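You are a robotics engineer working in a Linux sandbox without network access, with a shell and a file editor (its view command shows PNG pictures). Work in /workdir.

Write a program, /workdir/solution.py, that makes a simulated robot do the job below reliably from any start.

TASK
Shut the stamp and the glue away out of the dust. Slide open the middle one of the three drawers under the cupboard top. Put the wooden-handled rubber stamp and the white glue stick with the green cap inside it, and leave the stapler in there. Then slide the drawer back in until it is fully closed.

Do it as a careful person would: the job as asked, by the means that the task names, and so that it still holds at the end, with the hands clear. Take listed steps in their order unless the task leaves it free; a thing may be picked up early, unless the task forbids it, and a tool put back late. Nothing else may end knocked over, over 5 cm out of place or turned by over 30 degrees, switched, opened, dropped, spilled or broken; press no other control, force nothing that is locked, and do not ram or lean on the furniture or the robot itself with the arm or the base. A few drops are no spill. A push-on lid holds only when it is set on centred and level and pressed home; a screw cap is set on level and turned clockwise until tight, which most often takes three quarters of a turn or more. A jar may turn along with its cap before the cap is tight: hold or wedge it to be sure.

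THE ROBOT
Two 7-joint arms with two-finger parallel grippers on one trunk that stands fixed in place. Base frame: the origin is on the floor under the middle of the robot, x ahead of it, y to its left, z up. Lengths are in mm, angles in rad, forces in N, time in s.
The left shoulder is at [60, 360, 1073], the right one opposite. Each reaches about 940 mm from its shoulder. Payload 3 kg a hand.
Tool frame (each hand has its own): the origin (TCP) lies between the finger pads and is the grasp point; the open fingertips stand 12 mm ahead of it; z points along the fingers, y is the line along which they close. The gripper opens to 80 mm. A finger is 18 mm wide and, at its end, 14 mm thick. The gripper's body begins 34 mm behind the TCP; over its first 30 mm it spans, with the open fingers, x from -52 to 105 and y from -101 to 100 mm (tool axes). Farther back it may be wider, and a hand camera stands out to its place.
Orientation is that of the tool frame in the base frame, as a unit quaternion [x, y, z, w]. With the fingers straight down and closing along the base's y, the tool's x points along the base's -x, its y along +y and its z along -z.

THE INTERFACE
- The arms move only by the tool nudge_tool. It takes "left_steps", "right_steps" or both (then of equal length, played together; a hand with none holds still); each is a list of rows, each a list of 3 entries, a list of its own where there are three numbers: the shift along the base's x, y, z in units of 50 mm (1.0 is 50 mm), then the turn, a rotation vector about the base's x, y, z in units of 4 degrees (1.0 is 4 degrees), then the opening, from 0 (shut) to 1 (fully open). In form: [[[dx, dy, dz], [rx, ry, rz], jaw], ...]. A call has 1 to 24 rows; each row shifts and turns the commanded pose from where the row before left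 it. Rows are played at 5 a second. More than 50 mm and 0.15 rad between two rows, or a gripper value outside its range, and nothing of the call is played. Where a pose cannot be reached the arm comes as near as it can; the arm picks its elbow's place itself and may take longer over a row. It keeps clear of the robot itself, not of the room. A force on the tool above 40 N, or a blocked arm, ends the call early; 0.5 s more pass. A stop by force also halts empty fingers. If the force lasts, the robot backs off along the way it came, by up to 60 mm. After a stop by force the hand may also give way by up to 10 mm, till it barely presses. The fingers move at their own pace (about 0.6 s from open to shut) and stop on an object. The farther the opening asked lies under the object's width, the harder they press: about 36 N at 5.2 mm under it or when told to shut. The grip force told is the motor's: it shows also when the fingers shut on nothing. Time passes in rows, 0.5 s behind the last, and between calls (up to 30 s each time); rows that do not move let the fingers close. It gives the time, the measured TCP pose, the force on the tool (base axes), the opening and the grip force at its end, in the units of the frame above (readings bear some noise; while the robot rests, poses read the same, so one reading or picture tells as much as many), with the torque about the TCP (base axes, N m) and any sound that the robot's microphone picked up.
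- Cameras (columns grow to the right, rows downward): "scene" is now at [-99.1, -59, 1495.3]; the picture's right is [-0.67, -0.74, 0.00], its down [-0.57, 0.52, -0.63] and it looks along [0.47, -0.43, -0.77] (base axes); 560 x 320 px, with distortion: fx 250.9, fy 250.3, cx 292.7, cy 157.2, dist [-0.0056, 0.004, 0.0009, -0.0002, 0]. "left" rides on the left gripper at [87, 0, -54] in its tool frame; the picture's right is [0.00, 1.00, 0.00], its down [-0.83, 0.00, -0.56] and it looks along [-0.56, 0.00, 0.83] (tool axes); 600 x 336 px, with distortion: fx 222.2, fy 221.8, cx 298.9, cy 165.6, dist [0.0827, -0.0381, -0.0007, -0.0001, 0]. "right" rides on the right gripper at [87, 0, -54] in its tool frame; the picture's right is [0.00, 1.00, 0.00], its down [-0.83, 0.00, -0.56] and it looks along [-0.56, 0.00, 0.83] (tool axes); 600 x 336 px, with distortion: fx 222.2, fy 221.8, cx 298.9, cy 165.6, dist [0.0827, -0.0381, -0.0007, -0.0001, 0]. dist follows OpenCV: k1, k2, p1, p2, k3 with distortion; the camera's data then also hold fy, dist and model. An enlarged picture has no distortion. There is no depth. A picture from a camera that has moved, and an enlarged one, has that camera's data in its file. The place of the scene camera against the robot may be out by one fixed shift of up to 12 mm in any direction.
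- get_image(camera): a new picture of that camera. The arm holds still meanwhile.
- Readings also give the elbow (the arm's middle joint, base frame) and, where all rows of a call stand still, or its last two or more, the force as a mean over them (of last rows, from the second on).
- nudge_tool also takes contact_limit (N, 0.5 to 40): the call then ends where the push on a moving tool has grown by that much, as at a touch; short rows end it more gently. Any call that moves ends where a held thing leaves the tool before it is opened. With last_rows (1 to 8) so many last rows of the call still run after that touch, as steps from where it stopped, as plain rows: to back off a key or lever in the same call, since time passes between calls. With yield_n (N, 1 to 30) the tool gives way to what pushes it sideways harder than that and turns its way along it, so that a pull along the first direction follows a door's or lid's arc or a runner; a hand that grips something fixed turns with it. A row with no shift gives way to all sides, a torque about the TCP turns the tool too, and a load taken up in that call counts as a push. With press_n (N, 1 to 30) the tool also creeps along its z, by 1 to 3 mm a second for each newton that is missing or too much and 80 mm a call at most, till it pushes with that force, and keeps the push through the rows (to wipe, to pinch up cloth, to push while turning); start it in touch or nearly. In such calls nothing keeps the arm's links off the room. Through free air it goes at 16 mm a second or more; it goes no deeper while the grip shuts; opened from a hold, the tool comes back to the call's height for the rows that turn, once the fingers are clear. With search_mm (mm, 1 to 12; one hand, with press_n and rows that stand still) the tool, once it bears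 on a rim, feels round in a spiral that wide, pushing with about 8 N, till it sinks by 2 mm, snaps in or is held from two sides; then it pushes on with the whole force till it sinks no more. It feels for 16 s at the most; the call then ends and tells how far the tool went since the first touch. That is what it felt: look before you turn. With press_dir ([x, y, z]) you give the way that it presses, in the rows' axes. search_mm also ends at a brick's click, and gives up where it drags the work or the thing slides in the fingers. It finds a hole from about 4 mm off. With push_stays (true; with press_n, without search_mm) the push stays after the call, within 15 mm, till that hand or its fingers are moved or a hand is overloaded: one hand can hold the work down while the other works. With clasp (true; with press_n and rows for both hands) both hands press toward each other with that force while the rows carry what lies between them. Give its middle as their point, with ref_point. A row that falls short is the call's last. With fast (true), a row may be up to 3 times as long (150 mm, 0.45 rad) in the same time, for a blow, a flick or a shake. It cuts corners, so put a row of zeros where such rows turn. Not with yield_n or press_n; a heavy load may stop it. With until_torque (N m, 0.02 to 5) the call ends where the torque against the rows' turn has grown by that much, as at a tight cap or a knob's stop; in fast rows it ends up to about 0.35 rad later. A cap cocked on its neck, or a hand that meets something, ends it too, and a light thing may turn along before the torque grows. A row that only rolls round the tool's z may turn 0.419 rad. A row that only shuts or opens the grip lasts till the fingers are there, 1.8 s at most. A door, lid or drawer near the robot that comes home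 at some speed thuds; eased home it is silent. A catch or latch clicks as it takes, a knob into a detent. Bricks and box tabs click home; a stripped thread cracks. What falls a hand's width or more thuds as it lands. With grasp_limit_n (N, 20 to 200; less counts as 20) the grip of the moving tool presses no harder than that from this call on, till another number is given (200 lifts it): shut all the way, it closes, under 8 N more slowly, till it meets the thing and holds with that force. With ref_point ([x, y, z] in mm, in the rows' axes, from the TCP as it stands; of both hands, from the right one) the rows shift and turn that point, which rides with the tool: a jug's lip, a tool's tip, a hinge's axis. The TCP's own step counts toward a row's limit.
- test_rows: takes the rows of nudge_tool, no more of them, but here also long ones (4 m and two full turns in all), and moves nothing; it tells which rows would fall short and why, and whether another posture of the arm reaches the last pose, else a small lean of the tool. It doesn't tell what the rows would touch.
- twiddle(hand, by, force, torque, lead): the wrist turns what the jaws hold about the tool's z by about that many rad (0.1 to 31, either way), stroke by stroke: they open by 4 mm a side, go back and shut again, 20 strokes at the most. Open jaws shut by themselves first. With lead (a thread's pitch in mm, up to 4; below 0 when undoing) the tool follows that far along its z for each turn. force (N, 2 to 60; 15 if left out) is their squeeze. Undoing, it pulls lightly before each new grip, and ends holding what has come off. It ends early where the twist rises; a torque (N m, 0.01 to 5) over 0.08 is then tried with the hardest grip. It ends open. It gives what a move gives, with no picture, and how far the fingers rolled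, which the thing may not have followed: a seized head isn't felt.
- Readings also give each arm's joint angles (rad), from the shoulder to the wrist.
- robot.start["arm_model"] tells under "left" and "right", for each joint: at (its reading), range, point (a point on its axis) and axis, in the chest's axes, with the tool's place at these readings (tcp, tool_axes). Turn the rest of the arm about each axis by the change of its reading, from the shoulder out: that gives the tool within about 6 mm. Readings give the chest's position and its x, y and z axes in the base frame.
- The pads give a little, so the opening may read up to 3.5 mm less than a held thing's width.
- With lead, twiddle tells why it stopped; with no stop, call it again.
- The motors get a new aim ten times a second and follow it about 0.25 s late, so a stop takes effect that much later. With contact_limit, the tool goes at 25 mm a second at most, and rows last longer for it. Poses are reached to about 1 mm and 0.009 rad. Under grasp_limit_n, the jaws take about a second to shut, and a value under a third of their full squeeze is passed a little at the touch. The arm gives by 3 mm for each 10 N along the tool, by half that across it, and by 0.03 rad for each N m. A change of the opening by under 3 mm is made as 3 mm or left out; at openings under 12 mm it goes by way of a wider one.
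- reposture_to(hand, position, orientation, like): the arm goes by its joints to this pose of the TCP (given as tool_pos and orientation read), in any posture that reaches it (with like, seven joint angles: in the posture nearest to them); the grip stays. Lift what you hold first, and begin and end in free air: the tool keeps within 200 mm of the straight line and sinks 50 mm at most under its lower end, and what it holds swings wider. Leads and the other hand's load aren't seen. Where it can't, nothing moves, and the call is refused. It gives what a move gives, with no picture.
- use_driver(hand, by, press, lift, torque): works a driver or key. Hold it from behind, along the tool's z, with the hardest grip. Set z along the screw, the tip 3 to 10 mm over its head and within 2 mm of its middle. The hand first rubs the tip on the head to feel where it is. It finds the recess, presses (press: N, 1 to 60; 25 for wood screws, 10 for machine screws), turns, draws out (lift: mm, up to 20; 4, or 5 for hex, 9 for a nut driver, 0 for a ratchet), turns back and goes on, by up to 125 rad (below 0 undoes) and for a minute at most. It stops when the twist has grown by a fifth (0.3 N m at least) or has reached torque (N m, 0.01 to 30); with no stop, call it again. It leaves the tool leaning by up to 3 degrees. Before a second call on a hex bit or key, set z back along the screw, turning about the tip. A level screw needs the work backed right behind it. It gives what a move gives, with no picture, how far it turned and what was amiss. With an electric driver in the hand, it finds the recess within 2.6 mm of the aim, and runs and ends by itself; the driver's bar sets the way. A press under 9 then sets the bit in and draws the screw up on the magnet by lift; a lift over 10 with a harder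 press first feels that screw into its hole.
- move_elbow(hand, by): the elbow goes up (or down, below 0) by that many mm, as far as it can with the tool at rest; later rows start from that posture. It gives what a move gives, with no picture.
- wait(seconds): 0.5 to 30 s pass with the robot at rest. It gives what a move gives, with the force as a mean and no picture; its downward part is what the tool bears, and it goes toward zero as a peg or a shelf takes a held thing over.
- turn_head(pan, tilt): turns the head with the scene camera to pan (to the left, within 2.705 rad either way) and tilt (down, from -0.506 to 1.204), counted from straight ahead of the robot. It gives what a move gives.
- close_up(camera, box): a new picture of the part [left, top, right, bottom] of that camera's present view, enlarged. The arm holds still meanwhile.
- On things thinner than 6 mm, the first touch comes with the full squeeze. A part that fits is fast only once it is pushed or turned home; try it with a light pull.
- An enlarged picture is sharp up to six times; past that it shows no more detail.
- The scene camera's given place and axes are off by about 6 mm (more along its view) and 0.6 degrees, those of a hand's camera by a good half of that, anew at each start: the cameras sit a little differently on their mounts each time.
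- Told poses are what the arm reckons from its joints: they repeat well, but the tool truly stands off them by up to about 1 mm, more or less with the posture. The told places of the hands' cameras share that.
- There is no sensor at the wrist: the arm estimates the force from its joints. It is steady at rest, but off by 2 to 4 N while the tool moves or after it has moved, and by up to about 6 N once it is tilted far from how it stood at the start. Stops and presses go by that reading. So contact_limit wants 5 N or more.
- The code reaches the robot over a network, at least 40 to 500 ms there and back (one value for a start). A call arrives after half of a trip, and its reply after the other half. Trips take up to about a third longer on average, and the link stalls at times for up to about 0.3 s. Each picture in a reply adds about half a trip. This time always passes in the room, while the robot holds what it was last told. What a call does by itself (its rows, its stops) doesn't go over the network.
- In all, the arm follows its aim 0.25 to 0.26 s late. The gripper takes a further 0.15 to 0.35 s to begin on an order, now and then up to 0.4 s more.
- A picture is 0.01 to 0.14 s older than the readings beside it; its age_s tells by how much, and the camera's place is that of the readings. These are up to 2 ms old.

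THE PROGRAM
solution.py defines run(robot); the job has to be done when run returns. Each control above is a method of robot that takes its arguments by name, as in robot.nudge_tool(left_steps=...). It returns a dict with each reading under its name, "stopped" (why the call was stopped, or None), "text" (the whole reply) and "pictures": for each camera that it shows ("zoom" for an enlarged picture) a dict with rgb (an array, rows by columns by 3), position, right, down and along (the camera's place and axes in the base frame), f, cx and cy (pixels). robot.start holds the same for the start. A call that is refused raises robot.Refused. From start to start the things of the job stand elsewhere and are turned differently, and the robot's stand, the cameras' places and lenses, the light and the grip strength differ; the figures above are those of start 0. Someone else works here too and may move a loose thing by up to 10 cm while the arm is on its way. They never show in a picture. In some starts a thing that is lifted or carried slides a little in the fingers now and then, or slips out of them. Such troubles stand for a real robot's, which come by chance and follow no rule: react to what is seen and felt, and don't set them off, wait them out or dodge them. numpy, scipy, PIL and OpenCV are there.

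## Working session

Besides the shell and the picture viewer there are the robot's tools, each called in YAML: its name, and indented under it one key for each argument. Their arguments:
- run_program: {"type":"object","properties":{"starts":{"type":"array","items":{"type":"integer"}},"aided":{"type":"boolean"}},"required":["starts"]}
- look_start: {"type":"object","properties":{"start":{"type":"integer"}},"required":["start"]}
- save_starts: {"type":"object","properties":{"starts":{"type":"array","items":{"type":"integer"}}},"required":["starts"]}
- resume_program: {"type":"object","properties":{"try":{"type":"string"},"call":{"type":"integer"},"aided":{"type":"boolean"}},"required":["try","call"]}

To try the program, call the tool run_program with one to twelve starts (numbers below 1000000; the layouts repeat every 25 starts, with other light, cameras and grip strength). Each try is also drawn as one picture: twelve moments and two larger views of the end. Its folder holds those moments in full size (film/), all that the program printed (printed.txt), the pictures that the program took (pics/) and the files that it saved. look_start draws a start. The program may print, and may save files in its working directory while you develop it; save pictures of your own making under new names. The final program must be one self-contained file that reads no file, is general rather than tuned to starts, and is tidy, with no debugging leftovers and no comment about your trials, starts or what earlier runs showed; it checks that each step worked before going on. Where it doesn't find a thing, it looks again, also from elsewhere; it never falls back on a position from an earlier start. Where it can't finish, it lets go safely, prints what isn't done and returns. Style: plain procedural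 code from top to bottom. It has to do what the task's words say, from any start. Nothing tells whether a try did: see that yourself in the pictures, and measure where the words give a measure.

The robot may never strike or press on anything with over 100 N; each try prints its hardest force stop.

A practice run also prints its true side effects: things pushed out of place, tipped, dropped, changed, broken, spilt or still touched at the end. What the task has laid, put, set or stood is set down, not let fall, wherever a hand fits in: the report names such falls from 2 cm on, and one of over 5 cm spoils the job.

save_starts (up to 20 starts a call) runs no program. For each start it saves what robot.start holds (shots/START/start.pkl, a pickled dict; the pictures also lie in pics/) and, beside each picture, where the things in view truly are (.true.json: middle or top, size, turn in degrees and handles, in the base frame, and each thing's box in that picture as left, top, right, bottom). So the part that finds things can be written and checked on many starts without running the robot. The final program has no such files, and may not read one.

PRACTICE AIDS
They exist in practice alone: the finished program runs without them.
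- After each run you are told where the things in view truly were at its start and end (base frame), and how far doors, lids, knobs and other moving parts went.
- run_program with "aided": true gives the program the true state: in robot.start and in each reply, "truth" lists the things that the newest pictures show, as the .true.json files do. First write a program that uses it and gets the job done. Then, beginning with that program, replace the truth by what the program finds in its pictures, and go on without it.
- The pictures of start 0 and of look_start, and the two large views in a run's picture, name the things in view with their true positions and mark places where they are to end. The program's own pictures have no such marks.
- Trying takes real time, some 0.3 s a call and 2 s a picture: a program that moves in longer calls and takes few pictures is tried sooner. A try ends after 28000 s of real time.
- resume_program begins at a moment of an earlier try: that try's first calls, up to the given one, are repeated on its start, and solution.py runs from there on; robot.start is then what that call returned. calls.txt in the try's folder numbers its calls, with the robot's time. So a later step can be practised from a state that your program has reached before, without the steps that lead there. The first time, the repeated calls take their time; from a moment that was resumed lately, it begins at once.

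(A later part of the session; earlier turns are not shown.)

run_program:
  starts: [59,50,51,53,56,57,58,60,61,64]
  aided: true

```text
start 59: the program ran to its end; ended at 271 s after 125 calls; force stops 0; side effects: none; picture: runs/023_start59/film.png
truly, at the start (base frame, mm): middle cupboard drawer middle [711.0, -195.0, 685.0], slid to 0.0 (shut 0.0, open 290.0); rubber stamp middle [585.0, -27.0, 839.0], turned -125.0 degrees; glue stick middle [825.0, -84.0, 848.0], turned -40.0 degrees; parcel scale tare button middle [604.0, 52.0, 819.0], slid to -0.0 (shut 0.0, open 2.0); parcel scale middle [690.0, 107.0, 809.0], turned -90.0 degrees; tape dispenser middle [640.0, -220.0, 836.0], turned -90.0 degrees; left cupboard drawer middle [709.0, 38.0, 685.0], slid to 0.0 (shut 0.0, open 290.0); owl pouch middle [727.0, 336.0, 759.0], its own corners [[614.0, 418.0, 762.0], [609.0, 272.0, 766.0], [649.0, 247.0, 761.0], [914.0, 331.0, 762.0]], 98% lying open
truly, at the end (base frame, mm): middle cupboard drawer middle [711.0, -195.0, 685.0], slid to 0.1 (shut 0.0, open 290.0); rubber stamp middle [706.0, -251.0, 688.0], turned -170.0 degrees; glue stick middle [706.0, -134.0, 697.0], turned -40.0 degrees; tape dispenser middle [640.0, -220.0, 836.0], turned -90.0 degrees; parcel scale tare button middle [604.0, 52.0, 819.0], slid to -0.0 (shut 0.0, open 2.0)
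truly, parts that move: middle cupboard drawer slides from 0 (shut) to 290 (open) mm: 0 at the start, 0 to 277 on the way, 0.1 at the end; parcel scale tare button slides from 0 (shut) to 2 (open) mm: -0 at the start, -0 to -0 on the way, -0 at the end; left cupboard drawer slides from 0 (shut) to 290 (open) mm: 0 at the start, 0 to 0 on the way, 0 at the end; right cupboard drawer slides from 0 (shut) to 290 (open) mm: 0 at the start, 0 to 0 on the way, 0 at the end; left cupboard door turns from 0 (shut) to 90 (open) degrees: 0 at the start, 0 to 0 on the way, 0 at the end; right cupboard door turns from 0 (shut) to 90 (open) degrees: 0 at the start, 0 to 0 on the way, 0 at the end; stapler arm turns from 0 (shut) to 9 (open) degrees: -0 at the start, -0 to -0 on the way, -0 at the end; desk lamp switch slides from 0 (shut) to 2 (open) mm: -0 at the start, -0 to -0 on the way, -0 at the end
S in-0; G in-0; shut True 0.3 t 268

start 50: the program ran to its end; ended at 311 s after 126 calls; force stops 0; side effects: none; picture: runs/023_start50/film.png
truly, at the start (base frame, mm): middle cupboard drawer middle [711.0, -295.0, 685.0], slid to 0.0 (shut 0.0, open 290.0); rubber stamp middle [881.0, -250.0, 839.0], turned 127.0 degrees; glue stick middle [771.0, -355.0, 848.0], turned -155.0 degrees; tape dispenser middle [640.0, -320.0, 836.0], turned -90.0 degrees; parcel scale tare button middle [604.0, -174.0, 819.0], slid to -0.0 (shut 0.0, open 2.0); parcel scale middle [690.0, -119.0, 809.0], turned -90.0 degrees; desk lamp middle [781.0, -550.0, 1028.0], turned -90.0 degrees
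truly, at the end (base frame, mm): middle cupboard drawer middle [711.0, -295.0, 685.0], slid to -0.0 (shut 0.0, open 290.0); rubber stamp middle [703.0, -237.0, 688.0], turned -143.0 degrees; parcel scale tare button middle [604.0, -174.0, 819.0], slid to -0.0 (shut 0.0, open 2.0); tape dispenser middle [640.0, -320.0, 836.0], turned -90.0 degrees; parcel scale middle [690.0, -119.0, 809.0], turned -90.0 degrees
truly, parts that move: middle cupboard drawer slides from 0 (shut) to 290 (open) mm: 0 at the start, 0 to 278.2 on the way, -0 at the end; parcel scale tare button slides from 0 (shut) to 2 (open) mm: -0 at the start, -0 to -0 on the way, -0 at the end; right cupboard drawer slides from 0 (shut) to 290 (open) mm: 0 at the start, 0 to 0 on the way, 0 at the end; left cupboard drawer slides from 0 (shut) to 290 (open) mm: 0 at the start, 0 to 0 on the way, 0 at the end; left cupboard door turns from 0 (shut) to 90 (open) degrees: 0 at the start, 0 to 0 on the way, 0 at the end; right cupboard door turns from 0 (shut) to 90 (open) degrees: 0 at the start, 0 to 0 on the way, 0 at the end; stapler arm turns from 0 (shut) to 9 (open) degrees: -0 at the start, -0 to -0 on the way, -0 at the end; desk lamp switch slides from 0 (shut) to 2 (open) mm: -0 at the start, -0 to -0 on the way, -0 at the end
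G in+0; S in-2; shut True 0.4 t 308

start 51: the program ran to its end; ended at 364 s after 141 calls; force stops 0; side effects: none; picture: runs/023_start51/film.png
truly, at the start (base frame, mm): middle cupboard drawer middle [711.0, -295.0, 685.0], slid to 0.0 (shut 0.0, open 290.0); rubber stamp middle [727.0, -386.0, 839.0], turned 16.0 degrees; glue stick middle [848.0, -301.0, 848.0], turned 29.0 degrees; parcel scale tare button middle [604.0, -80.0, 819.0], slid to -0.0 (shut 0.0, open 2.0); tape dispenser middle [640.0, -320.0, 836.0], turned -90.0 degrees; parcel scale middle [690.0, -25.0, 809.0], turned -90.0 degrees; desk lamp middle [781.0, -550.0, 1028.0], turned -90.0 degrees
truly, at the end (base frame, mm): middle cupboard drawer middle [711.0, -295.0, 685.0], slid to 0.0 (shut 0.0, open 290.0); rubber stamp middle [706.0, -352.0, 688.0], turned -14.0 degrees; glue stick middle [705.0, -239.0, 697.0], turned -16.0 degrees; parcel scale tare button middle [604.0, -80.0, 819.0], slid to -0.0 (shut 0.0, open 2.0); tape dispenser middle [640.0, -320.0, 836.0], turned -90.0 degrees; parcel scale middle [690.0, -25.0, 809.0], turned -90.0 degrees
truly, parts that move: middle cupboard drawer slides from 0 (shut) to 290 (open) mm: 0 at the start, 0 to 279.1 on the way, 0 at the end; parcel scale tare button slides from 0 (shut) to 2 (open) mm: -0 at the start, -0 to -0 on the way, -0 at the end; right cupboard drawer slides from 0 (shut) to 290 (open) mm: 0 at the start, 0 to 0 on the way, 0 at the end; left cupboard drawer slides from 0 (shut) to 290 (open) mm: 0 at the start, 0 to 0 on the way, 0 at the end; left cupboard door turns from 0 (shut) to 90 (open) degrees: 0 at the start, 0 to 0 on the way, 0 at the end; right cupboard door turns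 from 0 (shut) to 90 (open) degrees: 0 at the start, 0 to 0 on the way, 0 at the end; stapler arm turns from 0 (shut) to 9 (open) degrees: -0 at the start, -0 to -0 on the way, -0 at the end; desk lamp switch slides from 0 (shut) to 2 (open) mm: -0 at the start, -0 to -0 on the way, -0 at the end
  VETO 126 stamp err [0.6 0.5 0. ] 0 tilt 0
nopick stamp   VETO 168 stamp err [0.6 0.5 0. ] 0 tilt 0
S in-0; G in-1; shut True 0.3 t 359

start 53: the program ran to its end; ended at 292 s after 127 calls; force stops 0; side effects: none; picture: runs/023_start53/film.png
truly, at the start (base frame, mm): middle cupboard drawer middle [811.0, -295.0, 685.0], slid to 0.0 (shut 0.0, open 290.0); rubber stamp middle [911.0, -343.0, 839.0], turned -132.0 degrees; glue stick middle [836.0, -320.0, 848.0], turned -141.0 degrees; parcel scale tare button middle [704.0, -192.0, 819.0], slid to -0.0 (shut 0.0, open 2.0)
truly, at the end (base frame, mm): middle cupboard drawer middle [811.0, -295.0, 685.0], slid to -0.0 (shut 0.0, open 290.0); parcel scale tare button middle [704.0, -192.0, 819.0], slid to -0.0 (shut 0.0, open 2.0); tape dispenser middle [740.0, -320.0, 836.0], turned -90.0 degrees; parcel scale middle [790.0, -137.0, 809.0], turned -90.0 degrees
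truly, parts that move: middle cupboard drawer slides from 0 (shut) to 290 (open) mm: 0 at the start, 0 to 279.6 on the way, -0 at the end; parcel scale tare button slides from 0 (shut) to 2 (open) mm: -0 at the start, -0 to -0 on the way, -0 at the end; left cupboard drawer slides from 0 (shut) to 290 (open) mm: 0 at the start, 0 to 0 on the way, 0 at the end; right cupboard drawer slides from 0 (shut) to 290 (open) mm: 0 at the start, 0 to 0 on the way, 0 at the end; left cupboard door turns from 0 (shut) to 90 (open) degrees: 0 at the start, 0 to 0 on the way, 0 at the end; right cupboard door turns from 0 (shut) to 90 (open) degrees: 0 at the start, 0 to 0 on the way, 0 at the end; stapler arm turns from 0 (shut) to 9 (open) degrees: -0 at the start, -0 to -0 on the way, -0 at the end; desk lamp switch slides from 0 (shut) to 2 (open) mm: -0 at the start, -0 to -0 on the way, -0 at the end
G in-1;   MOVED 185 g rubber stamp [911.0, -343.0, 839.0] [913.0, -339.0, 839.0] 0
S in-1; shut True 0.3 t 288

start 56: the program ran to its end; ended at 49 s after 23 calls; force stops 0; side effects: none; picture: runs/023_start56/film.png
truly, at the start (base frame, mm): middle cupboard drawer middle [711.0, -145.0, 685.0], slid to 0.0 (shut 0.0, open 290.0); rubber stamp middle [731.0, -192.0, 839.0], turned -98.0 degrees; glue stick middle [630.0, 36.0, 848.0], turned -140.0 degrees; parcel scale tare button middle [604.0, 97.0, 819.0], slid to -0.0 (shut 0.0, open 2.0); tape dispenser middle [640.0, -170.0, 836.0], turned -90.0 degrees; parcel scale middle [690.0, 152.0, 809.0], turned -90.0 degrees
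truly, at the end (base frame, mm): middle cupboard drawer middle [573.0, -145.0, 685.0], slid to 138.5 (shut 0.0, open 290.0); rubber stamp middle [731.0, -192.0, 839.0], turned -98.0 degrees; glue stick middle [630.0, 36.0, 848.0], turned -140.0 degrees; parcel scale tare button middle [604.0, 97.0, 819.0], slid to -0.0 (shut 0.0, open 2.0); parcel scale middle [690.0, 152.0, 809.0], turned -90.0 degrees; tape dispenser middle [640.0, -170.0, 836.0], turned -90.0 degrees
truly, parts that move: middle cupboard drawer slides from 0 (shut) to 290 (open) mm: 0 at the start, 0 to 138.5 on the way, 138.5 at the end; parcel scale tare button slides from 0 (shut) to 2 (open) mm: -0 at the start, -0 to -0 on the way, -0 at the end; left cupboard drawer slides from 0 (shut) to 290 (open) mm: 0 at the start, 0 to 0 on the way, 0 at the end; right cupboard drawer slides from 0 (shut) to 290 (open) mm: 0 at the start, 0 to 0 on the way, 0 at the end; left cupboard door turns from 0 (shut) to 90 (open) degrees: 0 at the start, 0 to 0 on the way, 0 at the end; right cupboard door turns from 0 (shut) to 90 (open) degrees: 0 at the start, 0 to 0 on the way, 0 at the end
Stopped: the left hand cannot reach the drawer's front
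Not done: the stamp was not seen in the drawer.
Not done: the glue was not seen in the drawer.
Not done: the drawer was not seen fully closed.

start 57: the program ran to its end; ended at 292 s after 129 calls; force stops 0; side effects: none; picture: runs/023_start57/film.png
truly, at the start (base frame, mm): middle cupboard drawer middle [761.0, -145.0, 685.0], slid to 0.0 (shut 0.0, open 290.0); rubber stamp middle [823.0, -128.0, 839.0], turned -168.0 degrees; glue stick middle [894.0, -108.0, 848.0], turned -149.0 degrees; parcel scale tare button middle [620.0, 25.0, 819.0], slid to -0.0 (shut 0.0, open 2.0); parcel scale middle [706.0, 80.0, 809.0], turned -90.0 degrees; desk lamp middle [831.0, -400.0, 1028.0], turned -90.0 degrees; left cupboard drawer middle [759.0, 89.0, 685.0], slid to 0.0 (shut 0.0, open 290.0); owl pouch middle [777.0, 386.0, 759.0], its own corners [[664.0, 468.0, 762.0], [659.0, 322.0, 766.0], [699.0, 297.0, 761.0], [964.0, 381.0, 762.0]], 98% lying open; tape dispenser middle [690.0, -170.0, 836.0], turned -90.0 degrees; ink pad middle [950.0, 130.0, 807.0], turned -90.0 degrees; right cupboard drawer middle [759.0, -379.0, 685.0], slid to 0.0 (shut 0.0, open 290.0); desk lamp switch middle [903.0, -447.0, 822.0], slid to -0.0 (shut 0.0, open 2.0)
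truly, at the end (base frame, mm): middle cupboard drawer middle [761.0, -145.0, 685.0], slid to 0.0 (shut 0.0, open 290.0); rubber stamp middle [767.0, -205.0, 688.0], turned 147.0 degrees; glue stick middle [754.0, -88.0, 697.0], turned -60.0 degrees; tape dispenser middle [690.0, -170.0, 836.0], turned -90.0 degrees; parcel scale tare button middle [620.0, 25.0, 819.0], slid to -0.0 (shut 0.0, open 2.0)
truly, parts that move: middle cupboard drawer slides from 0 (shut) to 290 (open) mm: 0 at the start, 0 to 279.4 on the way, 0 at the end; parcel scale tare button slides from 0 (shut) to 2 (open) mm: -0 at the start, -0 to -0 on the way, -0 at the end; left cupboard drawer slides from 0 (shut) to 290 (open) mm: 0 at the start, 0 to 0 on the way, 0 at the end; right cupboard drawer slides from 0 (shut) to 290 (open) mm: 0 at the start, 0 to 0 on the way, 0 at the end; desk lamp switch slides from 0 (shut) to 2 (open) mm: -0 at the start, -0 to -0 on the way, -0 at the end; left cupboard door turns from 0 (shut) to 90 (open) degrees: 0 at the start, 0 to 0 on the way, 0 at the end; right cupboard door turns from 0 (shut) to 90 (open) degrees: 0 at the start, 0 to 0 on the way, 0 at the end; stapler arm turns from 0 (shut) to 9 (open) degrees: -0 at the start, -0 to -0 on the way, -0 at the end
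S in-1; G in+1; shut True 0.4 t 289

start 58: the program ran to its end; ended at 298 s after 125 calls; force stops 0; side effects: none; picture: runs/023_start58/film.png
truly, at the start (base frame, mm): middle cupboard drawer middle [711.0, -145.0, 685.0], slid to 0.0 (shut 0.0, open 290.0); rubber stamp middle [737.0, -93.0, 839.0], turned -39.0 degrees; glue stick middle [838.0, -144.0, 848.0], turned -140.0 degrees; parcel scale tare button middle [643.0, 25.0, 819.0], slid to -0.0 (shut 0.0, open 2.0); parcel scale middle [729.0, 80.0, 809.0], turned -90.0 degrees; tape dispenser middle [640.0, -170.0, 836.0], turned -90.0 degrees; left cupboard drawer middle [709.0, 89.0, 685.0], slid to 0.0 (shut 0.0, open 290.0); ink pad middle [900.0, 130.0, 807.0], turned -90.0 degrees
truly, at the end (base frame, mm): middle cupboard drawer middle [711.0, -145.0, 685.0], slid to -0.0 (shut 0.0, open 290.0); rubber stamp middle [707.0, -204.0, 688.0], turned -159.0 degrees; glue stick middle [705.0, -88.0, 697.0], turned -139.0 degrees; tape dispenser middle [640.0, -170.0, 836.0], turned -90.0 degrees; parcel scale tare button middle [643.0, 25.0, 819.0], slid to -0.0 (shut 0.0, open 2.0)
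truly, parts that move: middle cupboard drawer slides from 0 (shut) to 290 (open) mm: 0 at the start, 0 to 278.8 on the way, -0 at the end; parcel scale tare button slides from 0 (shut) to 2 (open) mm: -0 at the start, -0 to -0 on the way, -0 at the end; left cupboard drawer slides from 0 (shut) to 290 (open) mm: 0 at the start, 0 to 0 on the way, 0 at the end; right cupboard drawer slides from 0 (shut) to 290 (open) mm: 0 at the start, 0 to 0 on the way, 0 at the end; left cupboard door turns from 0 (shut) to 90 (open) degrees: 0 at the start, 0 to 0 on the way, 0 at the end; right cupboard door turns from 0 (shut) to 90 (open) degrees: 0 at the start, 0 to 0 on the way, 0 at the end; stapler arm turns from 0 (shut) to 9 (open) degrees: -0 at the start, -0 to -0 on the way, -0 at the end; desk lamp switch slides from 0 (shut) to 2 (open) mm: -0 at the start, -0 to -0 on the way, -0 at the end
S in-2; G in+1; shut True 0.6 t 294

start 60: the program ran to its end; ended at 298 s after 128 calls; force stops 0; side effects: none; picture: runs/023_start60/film.png
truly, at the start (base frame, mm): middle cupboard drawer middle [761.0, -245.0, 685.0], slid to 0.0 (shut 0.0, open 290.0); rubber stamp middle [861.0, -271.0, 839.0], turned -28.0 degrees; glue stick middle [925.0, -215.0, 848.0], turned -81.0 degrees; parcel scale tare button middle [654.0, -114.0, 819.0], slid to -0.0 (shut 0.0, open 2.0); parcel scale middle [740.0, -59.0, 809.0], turned -90.0 degrees; tape dispenser middle [690.0, -270.0, 836.0], turned -90.0 degrees; left cupboard drawer middle [759.0, -11.0, 685.0], slid to 0.0 (shut 0.0, open 290.0); owl pouch middle [777.0, 286.0, 759.0], its own corners [[664.0, 368.0, 762.0], [659.0, 222.0, 766.0], [699.0, 197.0, 761.0], [964.0, 281.0, 762.0]],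 98% lying open; ink pad middle [950.0, 30.0, 807.0], turned -90.0 degrees
truly, at the end (base frame, mm): middle cupboard drawer middle [761.0, -245.0, 685.0], slid to 0.0 (shut 0.0, open 290.0); rubber stamp middle [769.0, -304.0, 688.0], turned -12.0 degrees; parcel scale tare button middle [654.0, -114.0, 819.0], slid to -0.0 (shut 0.0, open 2.0); tape dispenser middle [690.0, -270.0, 836.0], turned -90.0 degrees; parcel scale middle [740.0, -59.0, 809.0], turned -90.0 degrees
truly, parts that move: middle cupboard drawer slides from 0 (shut) to 290 (open) mm: 0 at the start, 0 to 279 on the way, 0 at the end; parcel scale tare button slides from 0 (shut) to 2 (open) mm: -0 at the start, -0 to -0 on the way, -0 at the end; left cupboard drawer slides from 0 (shut) to 290 (open) mm: 0 at the start, 0 to 0 on the way, 0 at the end; right cupboard drawer slides from 0 (shut) to 290 (open) mm: 0 at the start, 0 to 0 on the way, 0 at the end; left cupboard door turns from 0 (shut) to 90 (open) degrees: 0 at the start, 0 to 0 on the way, 0 at the end; right cupboard door turns from 0 (shut) to 90 (open) degrees: 0 at the start, 0 to 0 on the way, 0 at the end; stapler arm turns from 0 (shut) to 9 (open) degrees: -0 at the start, -0 to -0 on the way, -0 at the end; desk lamp switch slides from 0 (shut) to 2 (open) mm: -0 at the start, -0 to -0 on the way, -0 at the end
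S in-0; G in+0; shut True 0.4 t 295

start 61: the program ran to its end; ended at 326 s after 126 calls; force stops 0; side effects: none; picture: runs/023_start61/film.png
truly, at the start (base frame, mm): middle cupboard drawer middle [711.0, -195.0, 685.0], slid to 0.0 (shut 0.0, open 290.0); rubber stamp middle [806.0, -167.0, 839.0], turned 80.0 degrees; glue stick middle [777.0, -282.0, 848.0], turned -53.0 degrees; parcel scale tare button middle [650.0, -25.0, 819.0], slid to -0.0 (shut 0.0, open 2.0); parcel scale middle [736.0, 30.0, 809.0], turned -90.0 degrees; tape dispenser middle [640.0, -220.0, 836.0], turned -90.0 degrees; desk lamp middle [781.0, -450.0, 1028.0], turned -90.0 degrees
truly, at the end (base frame, mm): middle cupboard drawer middle [711.0, -195.0, 685.0], slid to 0.0 (shut 0.0, open 290.0); rubber stamp middle [706.0, -139.0, 688.0], turned -159.0 degrees; glue stick middle [705.0, -254.0, 697.0], turned -38.0 degrees; tape dispenser middle [640.0, -220.0, 836.0], turned -90.0 degrees; parcel scale tare button middle [650.0, -25.0, 819.0], slid to -0.0 (shut 0.0, open 2.0)
truly, parts that move: middle cupboard drawer slides from 0 (shut) to 290 (open) mm: 0 at the start, 0 to 277.7 on the way, 0 at the end; parcel scale tare button slides from 0 (shut) to 2 (open) mm: -0 at the start, -0 to -0 on the way, -0 at the end; right cupboard drawer slides from 0 (shut) to 290 (open) mm: 0 at the start, 0 to 0 on the way, 0 at the end; left cupboard drawer slides from 0 (shut) to 290 (open) mm: 0 at the start, 0 to 0 on the way, 0 at the end; left cupboard door turns from 0 (shut) to 90 (open) degrees: 0 at the start, 0 to 0 on the way, 0 at the end; right cupboard door turns from 0 (shut) to 90 (open) degrees: 0 at the start, 0 to 0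 on the way, 0 at the end; stapler arm turns from 0 (shut) to 9 (open) degrees: -0 at the start, -0 to -0 on the way, -0 at the end; desk lamp switch slides from 0 (shut) to 2 (open) mm: -0 at the start, -0 to -0 on the way, -0 at the end
G in+0; S in-1; shut True 0.5 t 322

start 64: the program ran to its end; ended at 327 s after 142 calls; force stops 0; side effects: none; picture: runs/023_start64/film.png
truly, at the start (base frame, mm): middle cupboard drawer middle [711.0, -295.0, 685.0], slid to 0.0 (shut 0.0, open 290.0); rubber stamp middle [812.0, -311.0, 839.0], turned -11.0 degrees; glue stick middle [864.0, -417.0, 848.0], turned 89.0 degrees; parcel scale tare button middle [575.0, -125.0, 819.0], slid to -0.0 (shut 0.0, open 2.0); parcel scale middle [661.0, -70.0, 809.0], turned -90.0 degrees; tape dispenser middle [640.0, -320.0, 836.0], turned -90.0 degrees
truly, at the end (base frame, mm): middle cupboard drawer middle [711.0, -295.0, 685.0], slid to 0.1 (shut 0.0, open 290.0); rubber stamp middle [704.0, -238.0, 688.0], turned -10.0 degrees; parcel scale tare button middle [575.0, -125.0, 819.0], slid to -0.0 (shut 0.0, open 2.0); tape dispenser middle [640.0, -320.0, 836.0], turned -90.0 degrees; parcel scale middle [661.0, -70.0, 809.0], turned -90.0 degrees
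truly, parts that move: middle cupboard drawer slides from 0 (shut) to 290 (open) mm: 0 at the start, 0 to 276.7 on the way, 0.1 at the end; parcel scale tare button slides from 0 (shut) to 2 (open) mm: -0 at the start, -0 to -0 on the way, -0 at the end; right cupboard drawer slides from 0 (shut) to 290 (open) mm: 0 at the start, 0 to 0 on the way, 0 at the end; left cupboard drawer slides from 0 (shut) to 290 (open) mm: 0 at the start, 0 to 0 on the way, 0 at the end; left cupboard door turns from 0 (shut) to 90 (open) degrees: 0 at the start, 0 to 0 on the way, 0 at the end; right cupboard door turns from 0 (shut) to 90 (open) degrees: 0 at the start, 0 to 0 on the way, 0 at the end; stapler arm turns from 0 (shut) to 9 (open) degrees: -0 at the start, -0 to -0 on the way, -0 at the end; desk lamp switch slides from 0 (shut) to 2 (open) mm: -0 at the start, -0 to -0 on the way, -0 at the end
  VETO 112 stamp err [ 0.8 -0.6  0. ] 1 tilt 0
nopick stamp   VETO 149 stamp err [ 0.4 -1.   0. ] -1 tilt 0
S in-0; G in+2; shut True 0.5 t 324
```

```bash
cd /workdir && ls && wc -l src/*.py && cat build.sh && cat src/10_model.py src/20_motion.py
```

```text
__pycache__
build.sh
dev
pics
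runs
shots
solution.py
src
start0
  284 src/10_model.py
  101 src/20_motion.py
  260 src/30_see.py
  117 src/35_look.py
  480 src/40_plan.py
 1242 total
cd /workdir; cat src/10_model.py src/20_motion.py src/30_see.py src/35_look.py src/40_plan.py "$@" > solution.py; python3 -m py_compile solution.py
"""Open the middle drawer, put the rubber stamp and the glue stick into it, and shut it.

Lengths are in mm. A tool pose is (x, y, z, yaw, roll, tilt) with the angles in degrees: all zero
is fingers down, closing along y; tilt leans the hand about the line along which the fingers close.
A thing's place is (x, y, z of the middle of its foot, yaw, lean); lean is 0 standing and 90 lying.
"""
import cv2
import numpy as np
from scipy import ndimage
from scipy.spatial.transform import Rotation

# The cupboard. x and y count from the middle of the shut middle drawer's handle, z from the floor.
HANDLE_Z = 705
HANDLE_HALF = 48
DRAWER_PITCH = 231
TOP_Z = 800
SCALE_Z = 818
TOP_X = (26, 458)
TOP_HALF = 364
PANEL_X = (32, 50)
PANEL_Z = 771
WALL_Z = 747
INSIDE_X = 60
INSIDE_HALF = 99
FLOOR_Z = 649
OPEN_BY = 278
TURNING_POINT = (90, 30)

# The two things: their width between the fingers, and how far from the foot they can be gripped, the
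# surest first. A low grip leaves room for a slide, and the stamp then hangs by its knob.
THINGS = ("stamp", "glue")
WIDTH = {"stamp": 30, "glue": 24}
GRIP_HEIGHTS = {"stamp": (49, 58), "glue": (68, 76, 84)}
GRIP_Z = {"stamp": 58, "glue": 76}
SLIDE = 40

# The right arm (the left one is its mirror image): link lengths, joint ranges, resting postures.
LINKS = [(0, 0, 0), (0, 0, -1), (0, 316, 1), (82.5, 0, 1), (-82.5, 384, -1), (0, 0, 1), (88, 0, 1)]
JOINT_SIGN = np.array([1, 1, 1, -1, 1, -1, 1])
JOINT_ZERO = np.array([0, 0, 0, 0, 0, np.pi, np.pi / 4])
JOINT_LOW = np.array([-2.862, -1.728, -1.8, 0.55, -2.862, -0.576, -3.648])
JOINT_HIGH = np.array([2.862, 1.728, 1.8, 3.037, 2.862, 3.124, 2.077])
SHOULDER = np.array([60, -360, 1073])
MIRROR = {"right": np.array([1, 1, 1, 1, 1, 1]), "left": np.array([1, -1, 1, -1, -1, 1])}
HOME = {"right": np.array([440.0, -220, 1060, 0, 0, 0]), "left": np.array([420.0, 140, 1060, 0, 0, 0])}
HOME_JOINTS = [0.25, -0.43, 0.1, 2.54, 0.05, 1.03, 0.3]
PARK = {"right": np.array([380.0, -400, 1260, 0, 0, 0]), "left": np.array([340.0, 400, 1150, 0, 0, 0])}
FINGERS_DOWN = np.diag([-1.0, 1.0, -1.0])

# Balls that cover an arm: link (7 is the tool frame), centre in that link's frame, radius.
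BALLS = np.array(
    [(0, 0, 0, -170, 65), (0, 0, -20, -90, 65), (0, 0, -55, 0, 70), (1, 0, 0, 55, 70),
     (1, 0, -90, 10, 70), (1, 0, -170, 0, 68), (2, 10, 5, -80, 68), (2, 82, 45, 0, 70),
     (3, 0, 0, 45, 70), (3, -75, 80, 5, 68), (4, 0, 0, -230, 66), (4, 0, 25, -180, 62),
     (4, 0, 65, -125, 48), (4, 0, 83, -65, 48), (4, 0, 80, 0, 58), (4, 0, 30, 0, 58),
     (5, 0, 0, 0, 58), (5, 45, 15, 5, 58), (5, 88, 35, 0, 55), (5, 88, -10, 0, 54),
     (6, 0, 0, 70, 50), (6, 50, 50, 80, 32)]
    + [(7, 0, y, -49, 16) for y in range(-88, 89, 11)]
    + [(7, 0, y, -72, 23) for y in range(-80, 81, 20)]
    + [(7, 0, y, -92, 28) for y in range(-75, 76, 30)]
    + [(7, -41, 0, -55, 17), (7, -41, 0, -76, 17), (7, 92, 0, -66, 23), (7, 58, 0, -78, 14)], float)
BALL_LINK = BALLS[:, 0].astype(int)
NEAR = 60.0
MIN_GAP = 4.0


class GiveUp(Exception):
    """The job cannot be carried on."""


# ---------------------------------------------------------------- arm model and clearance

def tool_axes(poses):
    """The tool's axes, as columns, for an array of poses."""
    poses = np.asarray(poses, float)
    angles = poses[..., 3:].reshape(-1, 3) * [1, 1, -1]
    axes = Rotation.from_euler("ZXY", angles, degrees=True).as_matrix() @ FINGERS_DOWN
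    return axes.reshape(poses.shape[:-1] + (3, 3))


def shifted(poses, x=0.0, y=0.0, z=0.0, back=0.0):
    """The poses moved along the base's axes, and drawn back along the fingers."""
    poses = np.array(poses, float)
    poses[..., :3] += np.array([x, y, z]) - back * tool_axes(poses)[..., 2]
    return poses


def link_frames(joints):
    """The frames of the right arm's seven links and of its tool, for an array of postures."""
    angles = joints * JOINT_SIGN + JOINT_ZERO
    frame = np.eye(4)
    frame[:3, 3] = SHOULDER
    frames = []
    for i, (offset, length, twist) in enumerate(LINKS):
        bend = np.array([[1, 0, 0, offset], [0, twist == 0, -twist, -length * twist],
                         [0, twist, twist == 0, length * (twist == 0)], [0, 0, 0, 1]], float)
        spin = np.zeros(angles.shape[:-1] + (4, 4))
        spin[..., 0, 0] = spin[..., 1, 1] = np.cos(angles[..., i])
        spin[..., 1, 0] = np.sin(angles[..., i])
        spin[..., 0, 1] = -spin[..., 1, 0]
        spin[..., 2, 2] = spin[..., 3, 3] = 1
        frame = frame @ bend @ spin
        frames.append(frame)
    s = np.sqrt(0.5)
    frames.append(frame @ np.array([[-s, -s, 0, 0], [s, -s, 0, 0], [0, 0, 1, 207], [0, 0, 0, 1]]))
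    return np.stack(frames, -3)


def steps_between(start, end, mm, degrees):
    """Poses on the straight way from start to end (without start), at most so far apart."""
    change = end - start
    count = max(np.linalg.norm(change[..., :3], axis=-1).max() / mm,
                np.linalg.norm(change[..., 3:], axis=-1).max() / degrees, 1)
    count = int(np.ceil(count - 1e-6))
    return [start + change * (i + 1) / count for i in range(count)]


def follow(hand, joints, poses):
    """Foresee the arm's postures along rows of poses: it takes the least joint motion.

    Returns the postures, and for each whether it is reached smoothly and off the joints' ends.
    """
    postures, reached = [], []
    for pose in poses:
        pose = pose * MIRROR[hand]
        axes, before = tool_axes(pose), joints
        for _ in range(4):
            frames = link_frames(joints)
            tool = frames[:, 7]
            turn = 0.5 * np.cross(tool[:, :3, :3], axes, axis=1).sum(2)
            error = np.hstack([(pose[:, :3] - tool[:, :3, 3]) / 1000, turn])
            hinges = frames[:, :7, :3, 2] * JOINT_SIGN[:, None]
            levers = (tool[:, None, :3, 3] - frames[:, :7, :3, 3]) / 1000
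            jacobian = np.concatenate([np.cross(hinges, levers), hinges], 2)
            square = jacobian.transpose(0, 2, 1) @ jacobian + 1e-5 * np.eye(6)
            joints = joints + np.clip((jacobian @ np.linalg.solve(square, error[..., None]))[..., 0], -0.5, 0.5)
        room = np.minimum(joints - JOINT_LOW, JOINT_HIGH - joints).min(1)
        room_before = np.minimum(before - JOINT_LOW, JOINT_HIGH - before).min(1)
        postures.append(joints)
        reached.append((np.abs(error).max(1) < 0.0015) & (np.abs(joints - before).max(1) < 0.45)
                       & ((room > 0.15) | (room > room_before - 0.01)))
    return np.stack(postures, 1), np.stack(reached, 1)


def arm_balls(hand, postures):
    """Where the arm's balls are, in the base frame."""
    frames = link_frames(postures)[..., BALL_LINK, :3, :]
    centres = np.einsum("...ij,...j->...i", frames[..., :3], BALLS[:, 1:4]) + frames[..., 3]
    return centres * MIRROR[hand][:3]


def box(x, y, z):
    """A solid from three ranges: centre, half sizes, yaw and the radius added round its outline."""
    spans = np.array([x, y, z], float)
    return np.r_[spans.mean(1), np.abs(spans[:, 1] - spans[:, 0]) / 2, 0, 0]


def post(x, y, z, radius):
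    """An upright cylinder as a solid."""
    return np.array([x, y, np.mean(z), 0, 0, (z[1] - z[0]) / 2, 0, radius], float)


def gaps(centres, radii, solids):
    """The least gap between balls (the last axis but one) and the solids, NEAR at the most."""
    points = centres.reshape(-1, 3).astype(np.float32)
    radii = np.broadcast_to(radii, centres.shape[:-1]).ravel()
    least = np.full(len(points), NEAR, np.float32)
    for solid in solids:
        reach = np.hypot(solid[3], solid[4]) + solid[7] if solid[6] else solid[3] + solid[7]
        close = np.flatnonzero((np.abs(points[:, 2] - solid[2]) < solid[5] + radii + NEAR)
                               & (np.abs(points[:, 0] - solid[0]) < reach + radii + NEAR))
        x, y, z = (points[close] - solid[:3]).T
        c, s = np.cos(np.radians(solid[6])), np.sin(np.radians(solid[6]))
        across = np.hypot(np.maximum(np.abs(c * x + s * y) - solid[3], 0),
                          np.maximum(np.abs(c * y - s * x) - solid[4], 0)) - solid[7]
        gap = np.hypot(np.maximum(across, 0), np.maximum(np.abs(z) - solid[5], 0)) - radii[close]
        least[close] = np.minimum(least[close], gap)
    return least.reshape(centres.shape[:-1]).min(-1)


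def finger_balls(opening):
    """Balls (x, y, z, radius) that cover both fingers, in the tool frame."""
    return np.array([(0, side * (opening / 2 + out), z, radius) for side in (-1, 1)
                     for out, z, radius in ((7, 4, 9), (8, -6, 9), (14, -18, 10), (18, -28, 10))], float)


def surroundings(job):
    """The walls round the cupboard with what hangs on them, the desk beside it, and the lamp."""
    solids = np.array([
        box((478, 900), (-2000, 2000), (0, 3000)),
        box((-2000, 900), (-900, -428), (0, 3000)),
        box((-1200, 80), (-500, -385), (985, 1025)),
        box((-270, 480), (410, 2000), (0, 800)),
        box((435, 480), (-45, 35), (840, 1030)),
        post(345, -255, (TOP_Z, 830), 88),
        box((330, 405), (-275, -235), (830, 1100)),
        box((170, 400), (-275, -235), (1070, 1240)),
        post(130, -255, (1100, 1190), 82),
        post(155, -255, (1190, 1258), 50)])
    solids[:, :2] += job["handle"]
    return list(solids)


def furniture(job):
    """The cupboard's top, its body and outer handles, and its surroundings."""
    solids = np.array([
        box(TOP_X, (-TOP_HALF, TOP_HALF), (778, TOP_Z)),
        box((PANEL_X[0], TOP_X[1]), (-350, 350), (0, 778)),
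        box((-5, 32), (-290, -172), (699, 711)),
        box((-5, 32), (172, 290), (699, 711))])
    solids[:, :2] += job["handle"]
    return list(solids) + surroundings(job)


def drawer_solids(job, pulled):
    """The middle drawer's front, and its walls, when it is pulled out so far."""
    solids = np.array([
        box(PANEL_X, (-116, 116), (635, PANEL_Z)),
        box((PANEL_X[1], INSIDE_X), (-113, 113), (635, WALL_Z)),
        box((INSIDE_X, 410), (INSIDE_HALF, 113), (635, WALL_Z)),
        box((INSIDE_X, 410), (-113, -INSIDE_HALF), (635, WALL_Z))])
    solids[:, :2] += job["handle"] - [pulled, 0]
    return list(solids)


SHAPE = {"glue": np.array([(0, 0, z, 13) for z in range(12, 86, 12)], float),
         "stamp": np.array([(x, y, 9, 10) for x in (-23, 0, 23) for y in (-8, 8)]
                           + [(0, 0, 38, 11), (0, 0, 62, 16)], float)}


def thing_balls(name, place):
    """Balls (x, y, z, radius) that cover a thing at a place."""
    centres = Rotation.from_euler("ZX", place[3:], degrees=True).apply(SHAPE[name][:, :3]) + place[:3]
    return np.c_[centres, SHAPE[name][:, 3]]


def thing_solids(job, without=None):
    """The stamp and the glue, where they were last seen, as solids."""
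    return [post(x, y, (z - r, z + r), r) for name, place in job["place"].items() if name != without
            for x, y, z, r in thing_balls(name, place)]


def all_solids(job, without=None):
    """Everything in the room that the arms have to keep clear of."""
    solids = furniture(job) + drawer_solids(job, job["pulled"]) + job["clutter"] + thing_solids(job, without)
    if job["stapler"] is not None:
        solids.append(job["stapler"] - np.eye(8)[0] * job["pulled"])
    return solids


def robot_solids(job, hand):
    """What of the robot itself an arm has to keep clear of: platform, mast, feet, the other arm."""
    other = "left" if hand == "right" else "right"
    solids = [box((-190, 163), (-497, 497), (0, 740)), post(-150, 0, (740, 1650), 70),
              box((-75, 135), (-440, -245), (740, 870)), box((-75, 135), (245, 440), (740, 870))]
    centres = arm_balls(other, np.array(job["state"][other + "_joint angles"]))
    keep = (BALL_LINK < 7) | (BALLS[:, 4] > 22)
    return solids + [post(x, y, (z - r, z + r), r + 15) for (x, y, z), r in zip(centres[keep], BALLS[keep, 4])]


def foresee(job, hand, ways, solids, opening, joints=None, load=None):
    """Try ways (way, waypoint, pose) on the model, starting in the present or the given postures.

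    load holds for each way the balls of a carried thing in the tool frame. Returns the least gap
    at each step of each way (below zero from where the way fails), and the postures at the ends.
    """
    ways = np.asarray(ways, float)
    if joints is None:
        joints = np.tile(job["state"][hand + "_joint angles"], (len(ways), 1))
    poses = [pose for i in range(ways.shape[1] - 1) for pose in steps_between(ways[:, i], ways[:, i + 1], 20, 7)]
    postures, reached = follow(hand, joints, poses)
    poses = np.stack(poses, 1)
    centres = arm_balls(hand, postures)
    moving, lower, outer = BALL_LINK > 1, BALL_LINK <= 1, BALLS[:, 4] * (BALL_LINK > 4) > 22
    gap = gaps(centres[:, :, moving], BALLS[moving, 4], solids + robot_solids(job, hand))
    spans = np.linalg.norm(centres[:, :, lower, None] - centres[:, :, None, outer], axis=-1)
    gap = np.minimum(gap, (spans - BALLS[lower, 4, None] - BALLS[outer, 4]).min((2, 3)))
    riding = np.tile(finger_balls(opening), (len(ways), 1, 1))
    if load is not None:
        riding = np.concatenate([riding, load], 1)
    centres = poses[:, :, None, :3] + riding[:, None, :, :3] @ tool_axes(poses).swapaxes(-1, -2)
    gap = np.minimum(gap, gaps(centres, riding[:, None, :, 3], solids))
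    return np.where(np.logical_and.accumulate(reached, 1), gap, -NEAR), postures[:, -1]


# ---------------------------------------------------------------- moving the arms

def take_reading(job, reply):
    """Keep the readings of a reply."""
    job["state"] = reply
    return reply


def measured_pose(job, hand, near):
    """The hand's pose as read, with its angles in the turn nearest to those of the pose near."""
    axes = Rotation.from_quat(job["state"][hand + "_orientation"]).as_matrix() @ FINGERS_DOWN
    angles = Rotation.from_matrix(axes).as_euler("ZXY", degrees=True) * [1, 1, -1]
    return np.r_[job["state"][hand + "_tool_pos"], near[3:] + (angles - near[3:] + 180) % 360 - 180]


def drive(job, hand, way, opening, mm=36, degrees=6, **limits):
    """Move through the waypoints, so many mm and degrees a row. True if nothing stopped the hand."""
    poses = [job["pose"][hand]]
    for target in way:
        poses += steps_between(poses[-1], np.asarray(target, float), mm, degrees)
    poses = np.array(poses)
    axes = tool_axes(poses)
    turns = Rotation.from_matrix(axes[1:] @ axes[:-1].swapaxes(1, 2)).as_rotvec(degrees=True)
    rows = [[(shift / 50).tolist(), (turn / 4).tolist(), opening / 80]
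            for shift, turn in zip(np.diff(poses[:, :3], axis=0), turns)]
    for first in range(0, len(rows), 24):
        reply = take_reading(job, job["robot"].nudge_tool(**{hand + "_steps": rows[first:first + 24]}, **limits))
        job["pose"][hand] = poses[min(first + 24, len(rows))]
        if reply["stopped"] or miss(job, hand) > 15:
            job["pose"][hand] = measured_pose(job, hand, poses[min(first + 12, len(rows))])
            return False
    return True


def miss(job, hand):
    """How far the hand stands from its commanded pose; a degree counts as a mm."""
    return np.linalg.norm(measured_pose(job, hand, job["pose"][hand]) - job["pose"][hand])


def go(job, hand, way, opening, **pace):
    """A move through free air, which has to succeed."""
    arrived = drive(job, hand, way, opening, **pace)
    if arrived and miss(job, hand) > 3.5:
        job["pose"][hand] = measured_pose(job, hand, job["pose"][hand])
        arrived = drive(job, hand, way[-1:], opening, **pace) and miss(job, hand) < 7
    if not arrived:
        raise GiveUp(f"the {hand} hand did not get where it was sent ({job['state']['stopped']})")


def set_fingers(job, hand, opening, **limits):
    """Open or shut the fingers with the hand at rest, and return the opening that they read."""
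    rows = [[[0, 0, 0], [0, 0, 0], opening / 80]] * 4
    reply = take_reading(job, job["robot"].nudge_tool(**{hand + "_steps": rows}, **limits))
    if reply["stopped"]:
        job["pose"][hand] = measured_pose(job, hand, job["pose"][hand])
    return reply[hand + "_opening"]


def from_here(job, hand, *waypoints):
    """Ways that begin at the hand's present pose; each waypoint is one pose, or one for each way."""
    return np.stack(np.broadcast_arrays(*map(np.atleast_2d, (job["pose"][hand],) + waypoints)), 1)


def travel(job, hand, goal):
    """Go to a pose in free air, straight or by a detour. False, without moving, if no way is clear."""
    here = job["pose"][hand]
    if np.abs(goal - here).max() < 1:
        return True
    halfway, home = (here + goal) / 2, np.r_[HOME[hand][:3], (here[3:] + goal[3:]) / 2]
    raised = [np.r_[pose[:2], max(pose[2], 1010), pose[3:]] for pose in (here, goal)]
    routes = [(halfway, halfway), raised, (shifted(here, back=60), home), (shifted(here, z=40), home)]
    routes += [(first, np.r_[point, yaw, halfway[4], tilt]) for first in (shifted(here, z=5), raised[0])
               for point in (np.r_[job["handle"] + TURNING_POINT, 1000], raised[0][:3], home[:3])
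               for yaw in (here[3], goal[3]) for tilt in (here[5], halfway[5], goal[5])]
    ways = from_here(job, hand, *np.swapaxes(routes, 0, 1), goal)
    gap, _ = foresee(job, hand, ways, all_solids(job), 80)
    spare = np.where(gap.min(1) > -NEAR, (gap - np.minimum(gap[:, :1], 0)).min(1), -NEAR)
    if spare.max() < 0:
        return False
    score = np.where(spare < 0, -np.inf, np.minimum(spare, 20) + gap.mean(1) / 20 - np.arange(len(ways)))
    go(job, hand, ways[score.argmax(), 1:], 80)
    return True


def settle_at_home(job):
    """Go by the joints to the right arm's home posture, with the elbow up."""
    take_reading(job, job["robot"].reposture_to(
        hand="right", position=HOME["right"][:3].tolist(), orientation=[0, 1, 0, 0], like=HOME_JOINTS))
    job["pose"]["right"] = HOME["right"]
    if miss(job, "right") > 7:
        job["pose"]["right"] = measured_pose(job, "right", HOME["right"])
        raise GiveUp("the right arm did not get to its home posture")


def go_home(job):
    """Bring the right arm home; all its ways are planned from there."""
    if not travel(job, "right", HOME["right"]):
        here = job["pose"]["right"]
        drive(job, "right", [np.r_[here[:2], max(here[2], 1000), here[3:]]], 80)
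    settle_at_home(job)
```

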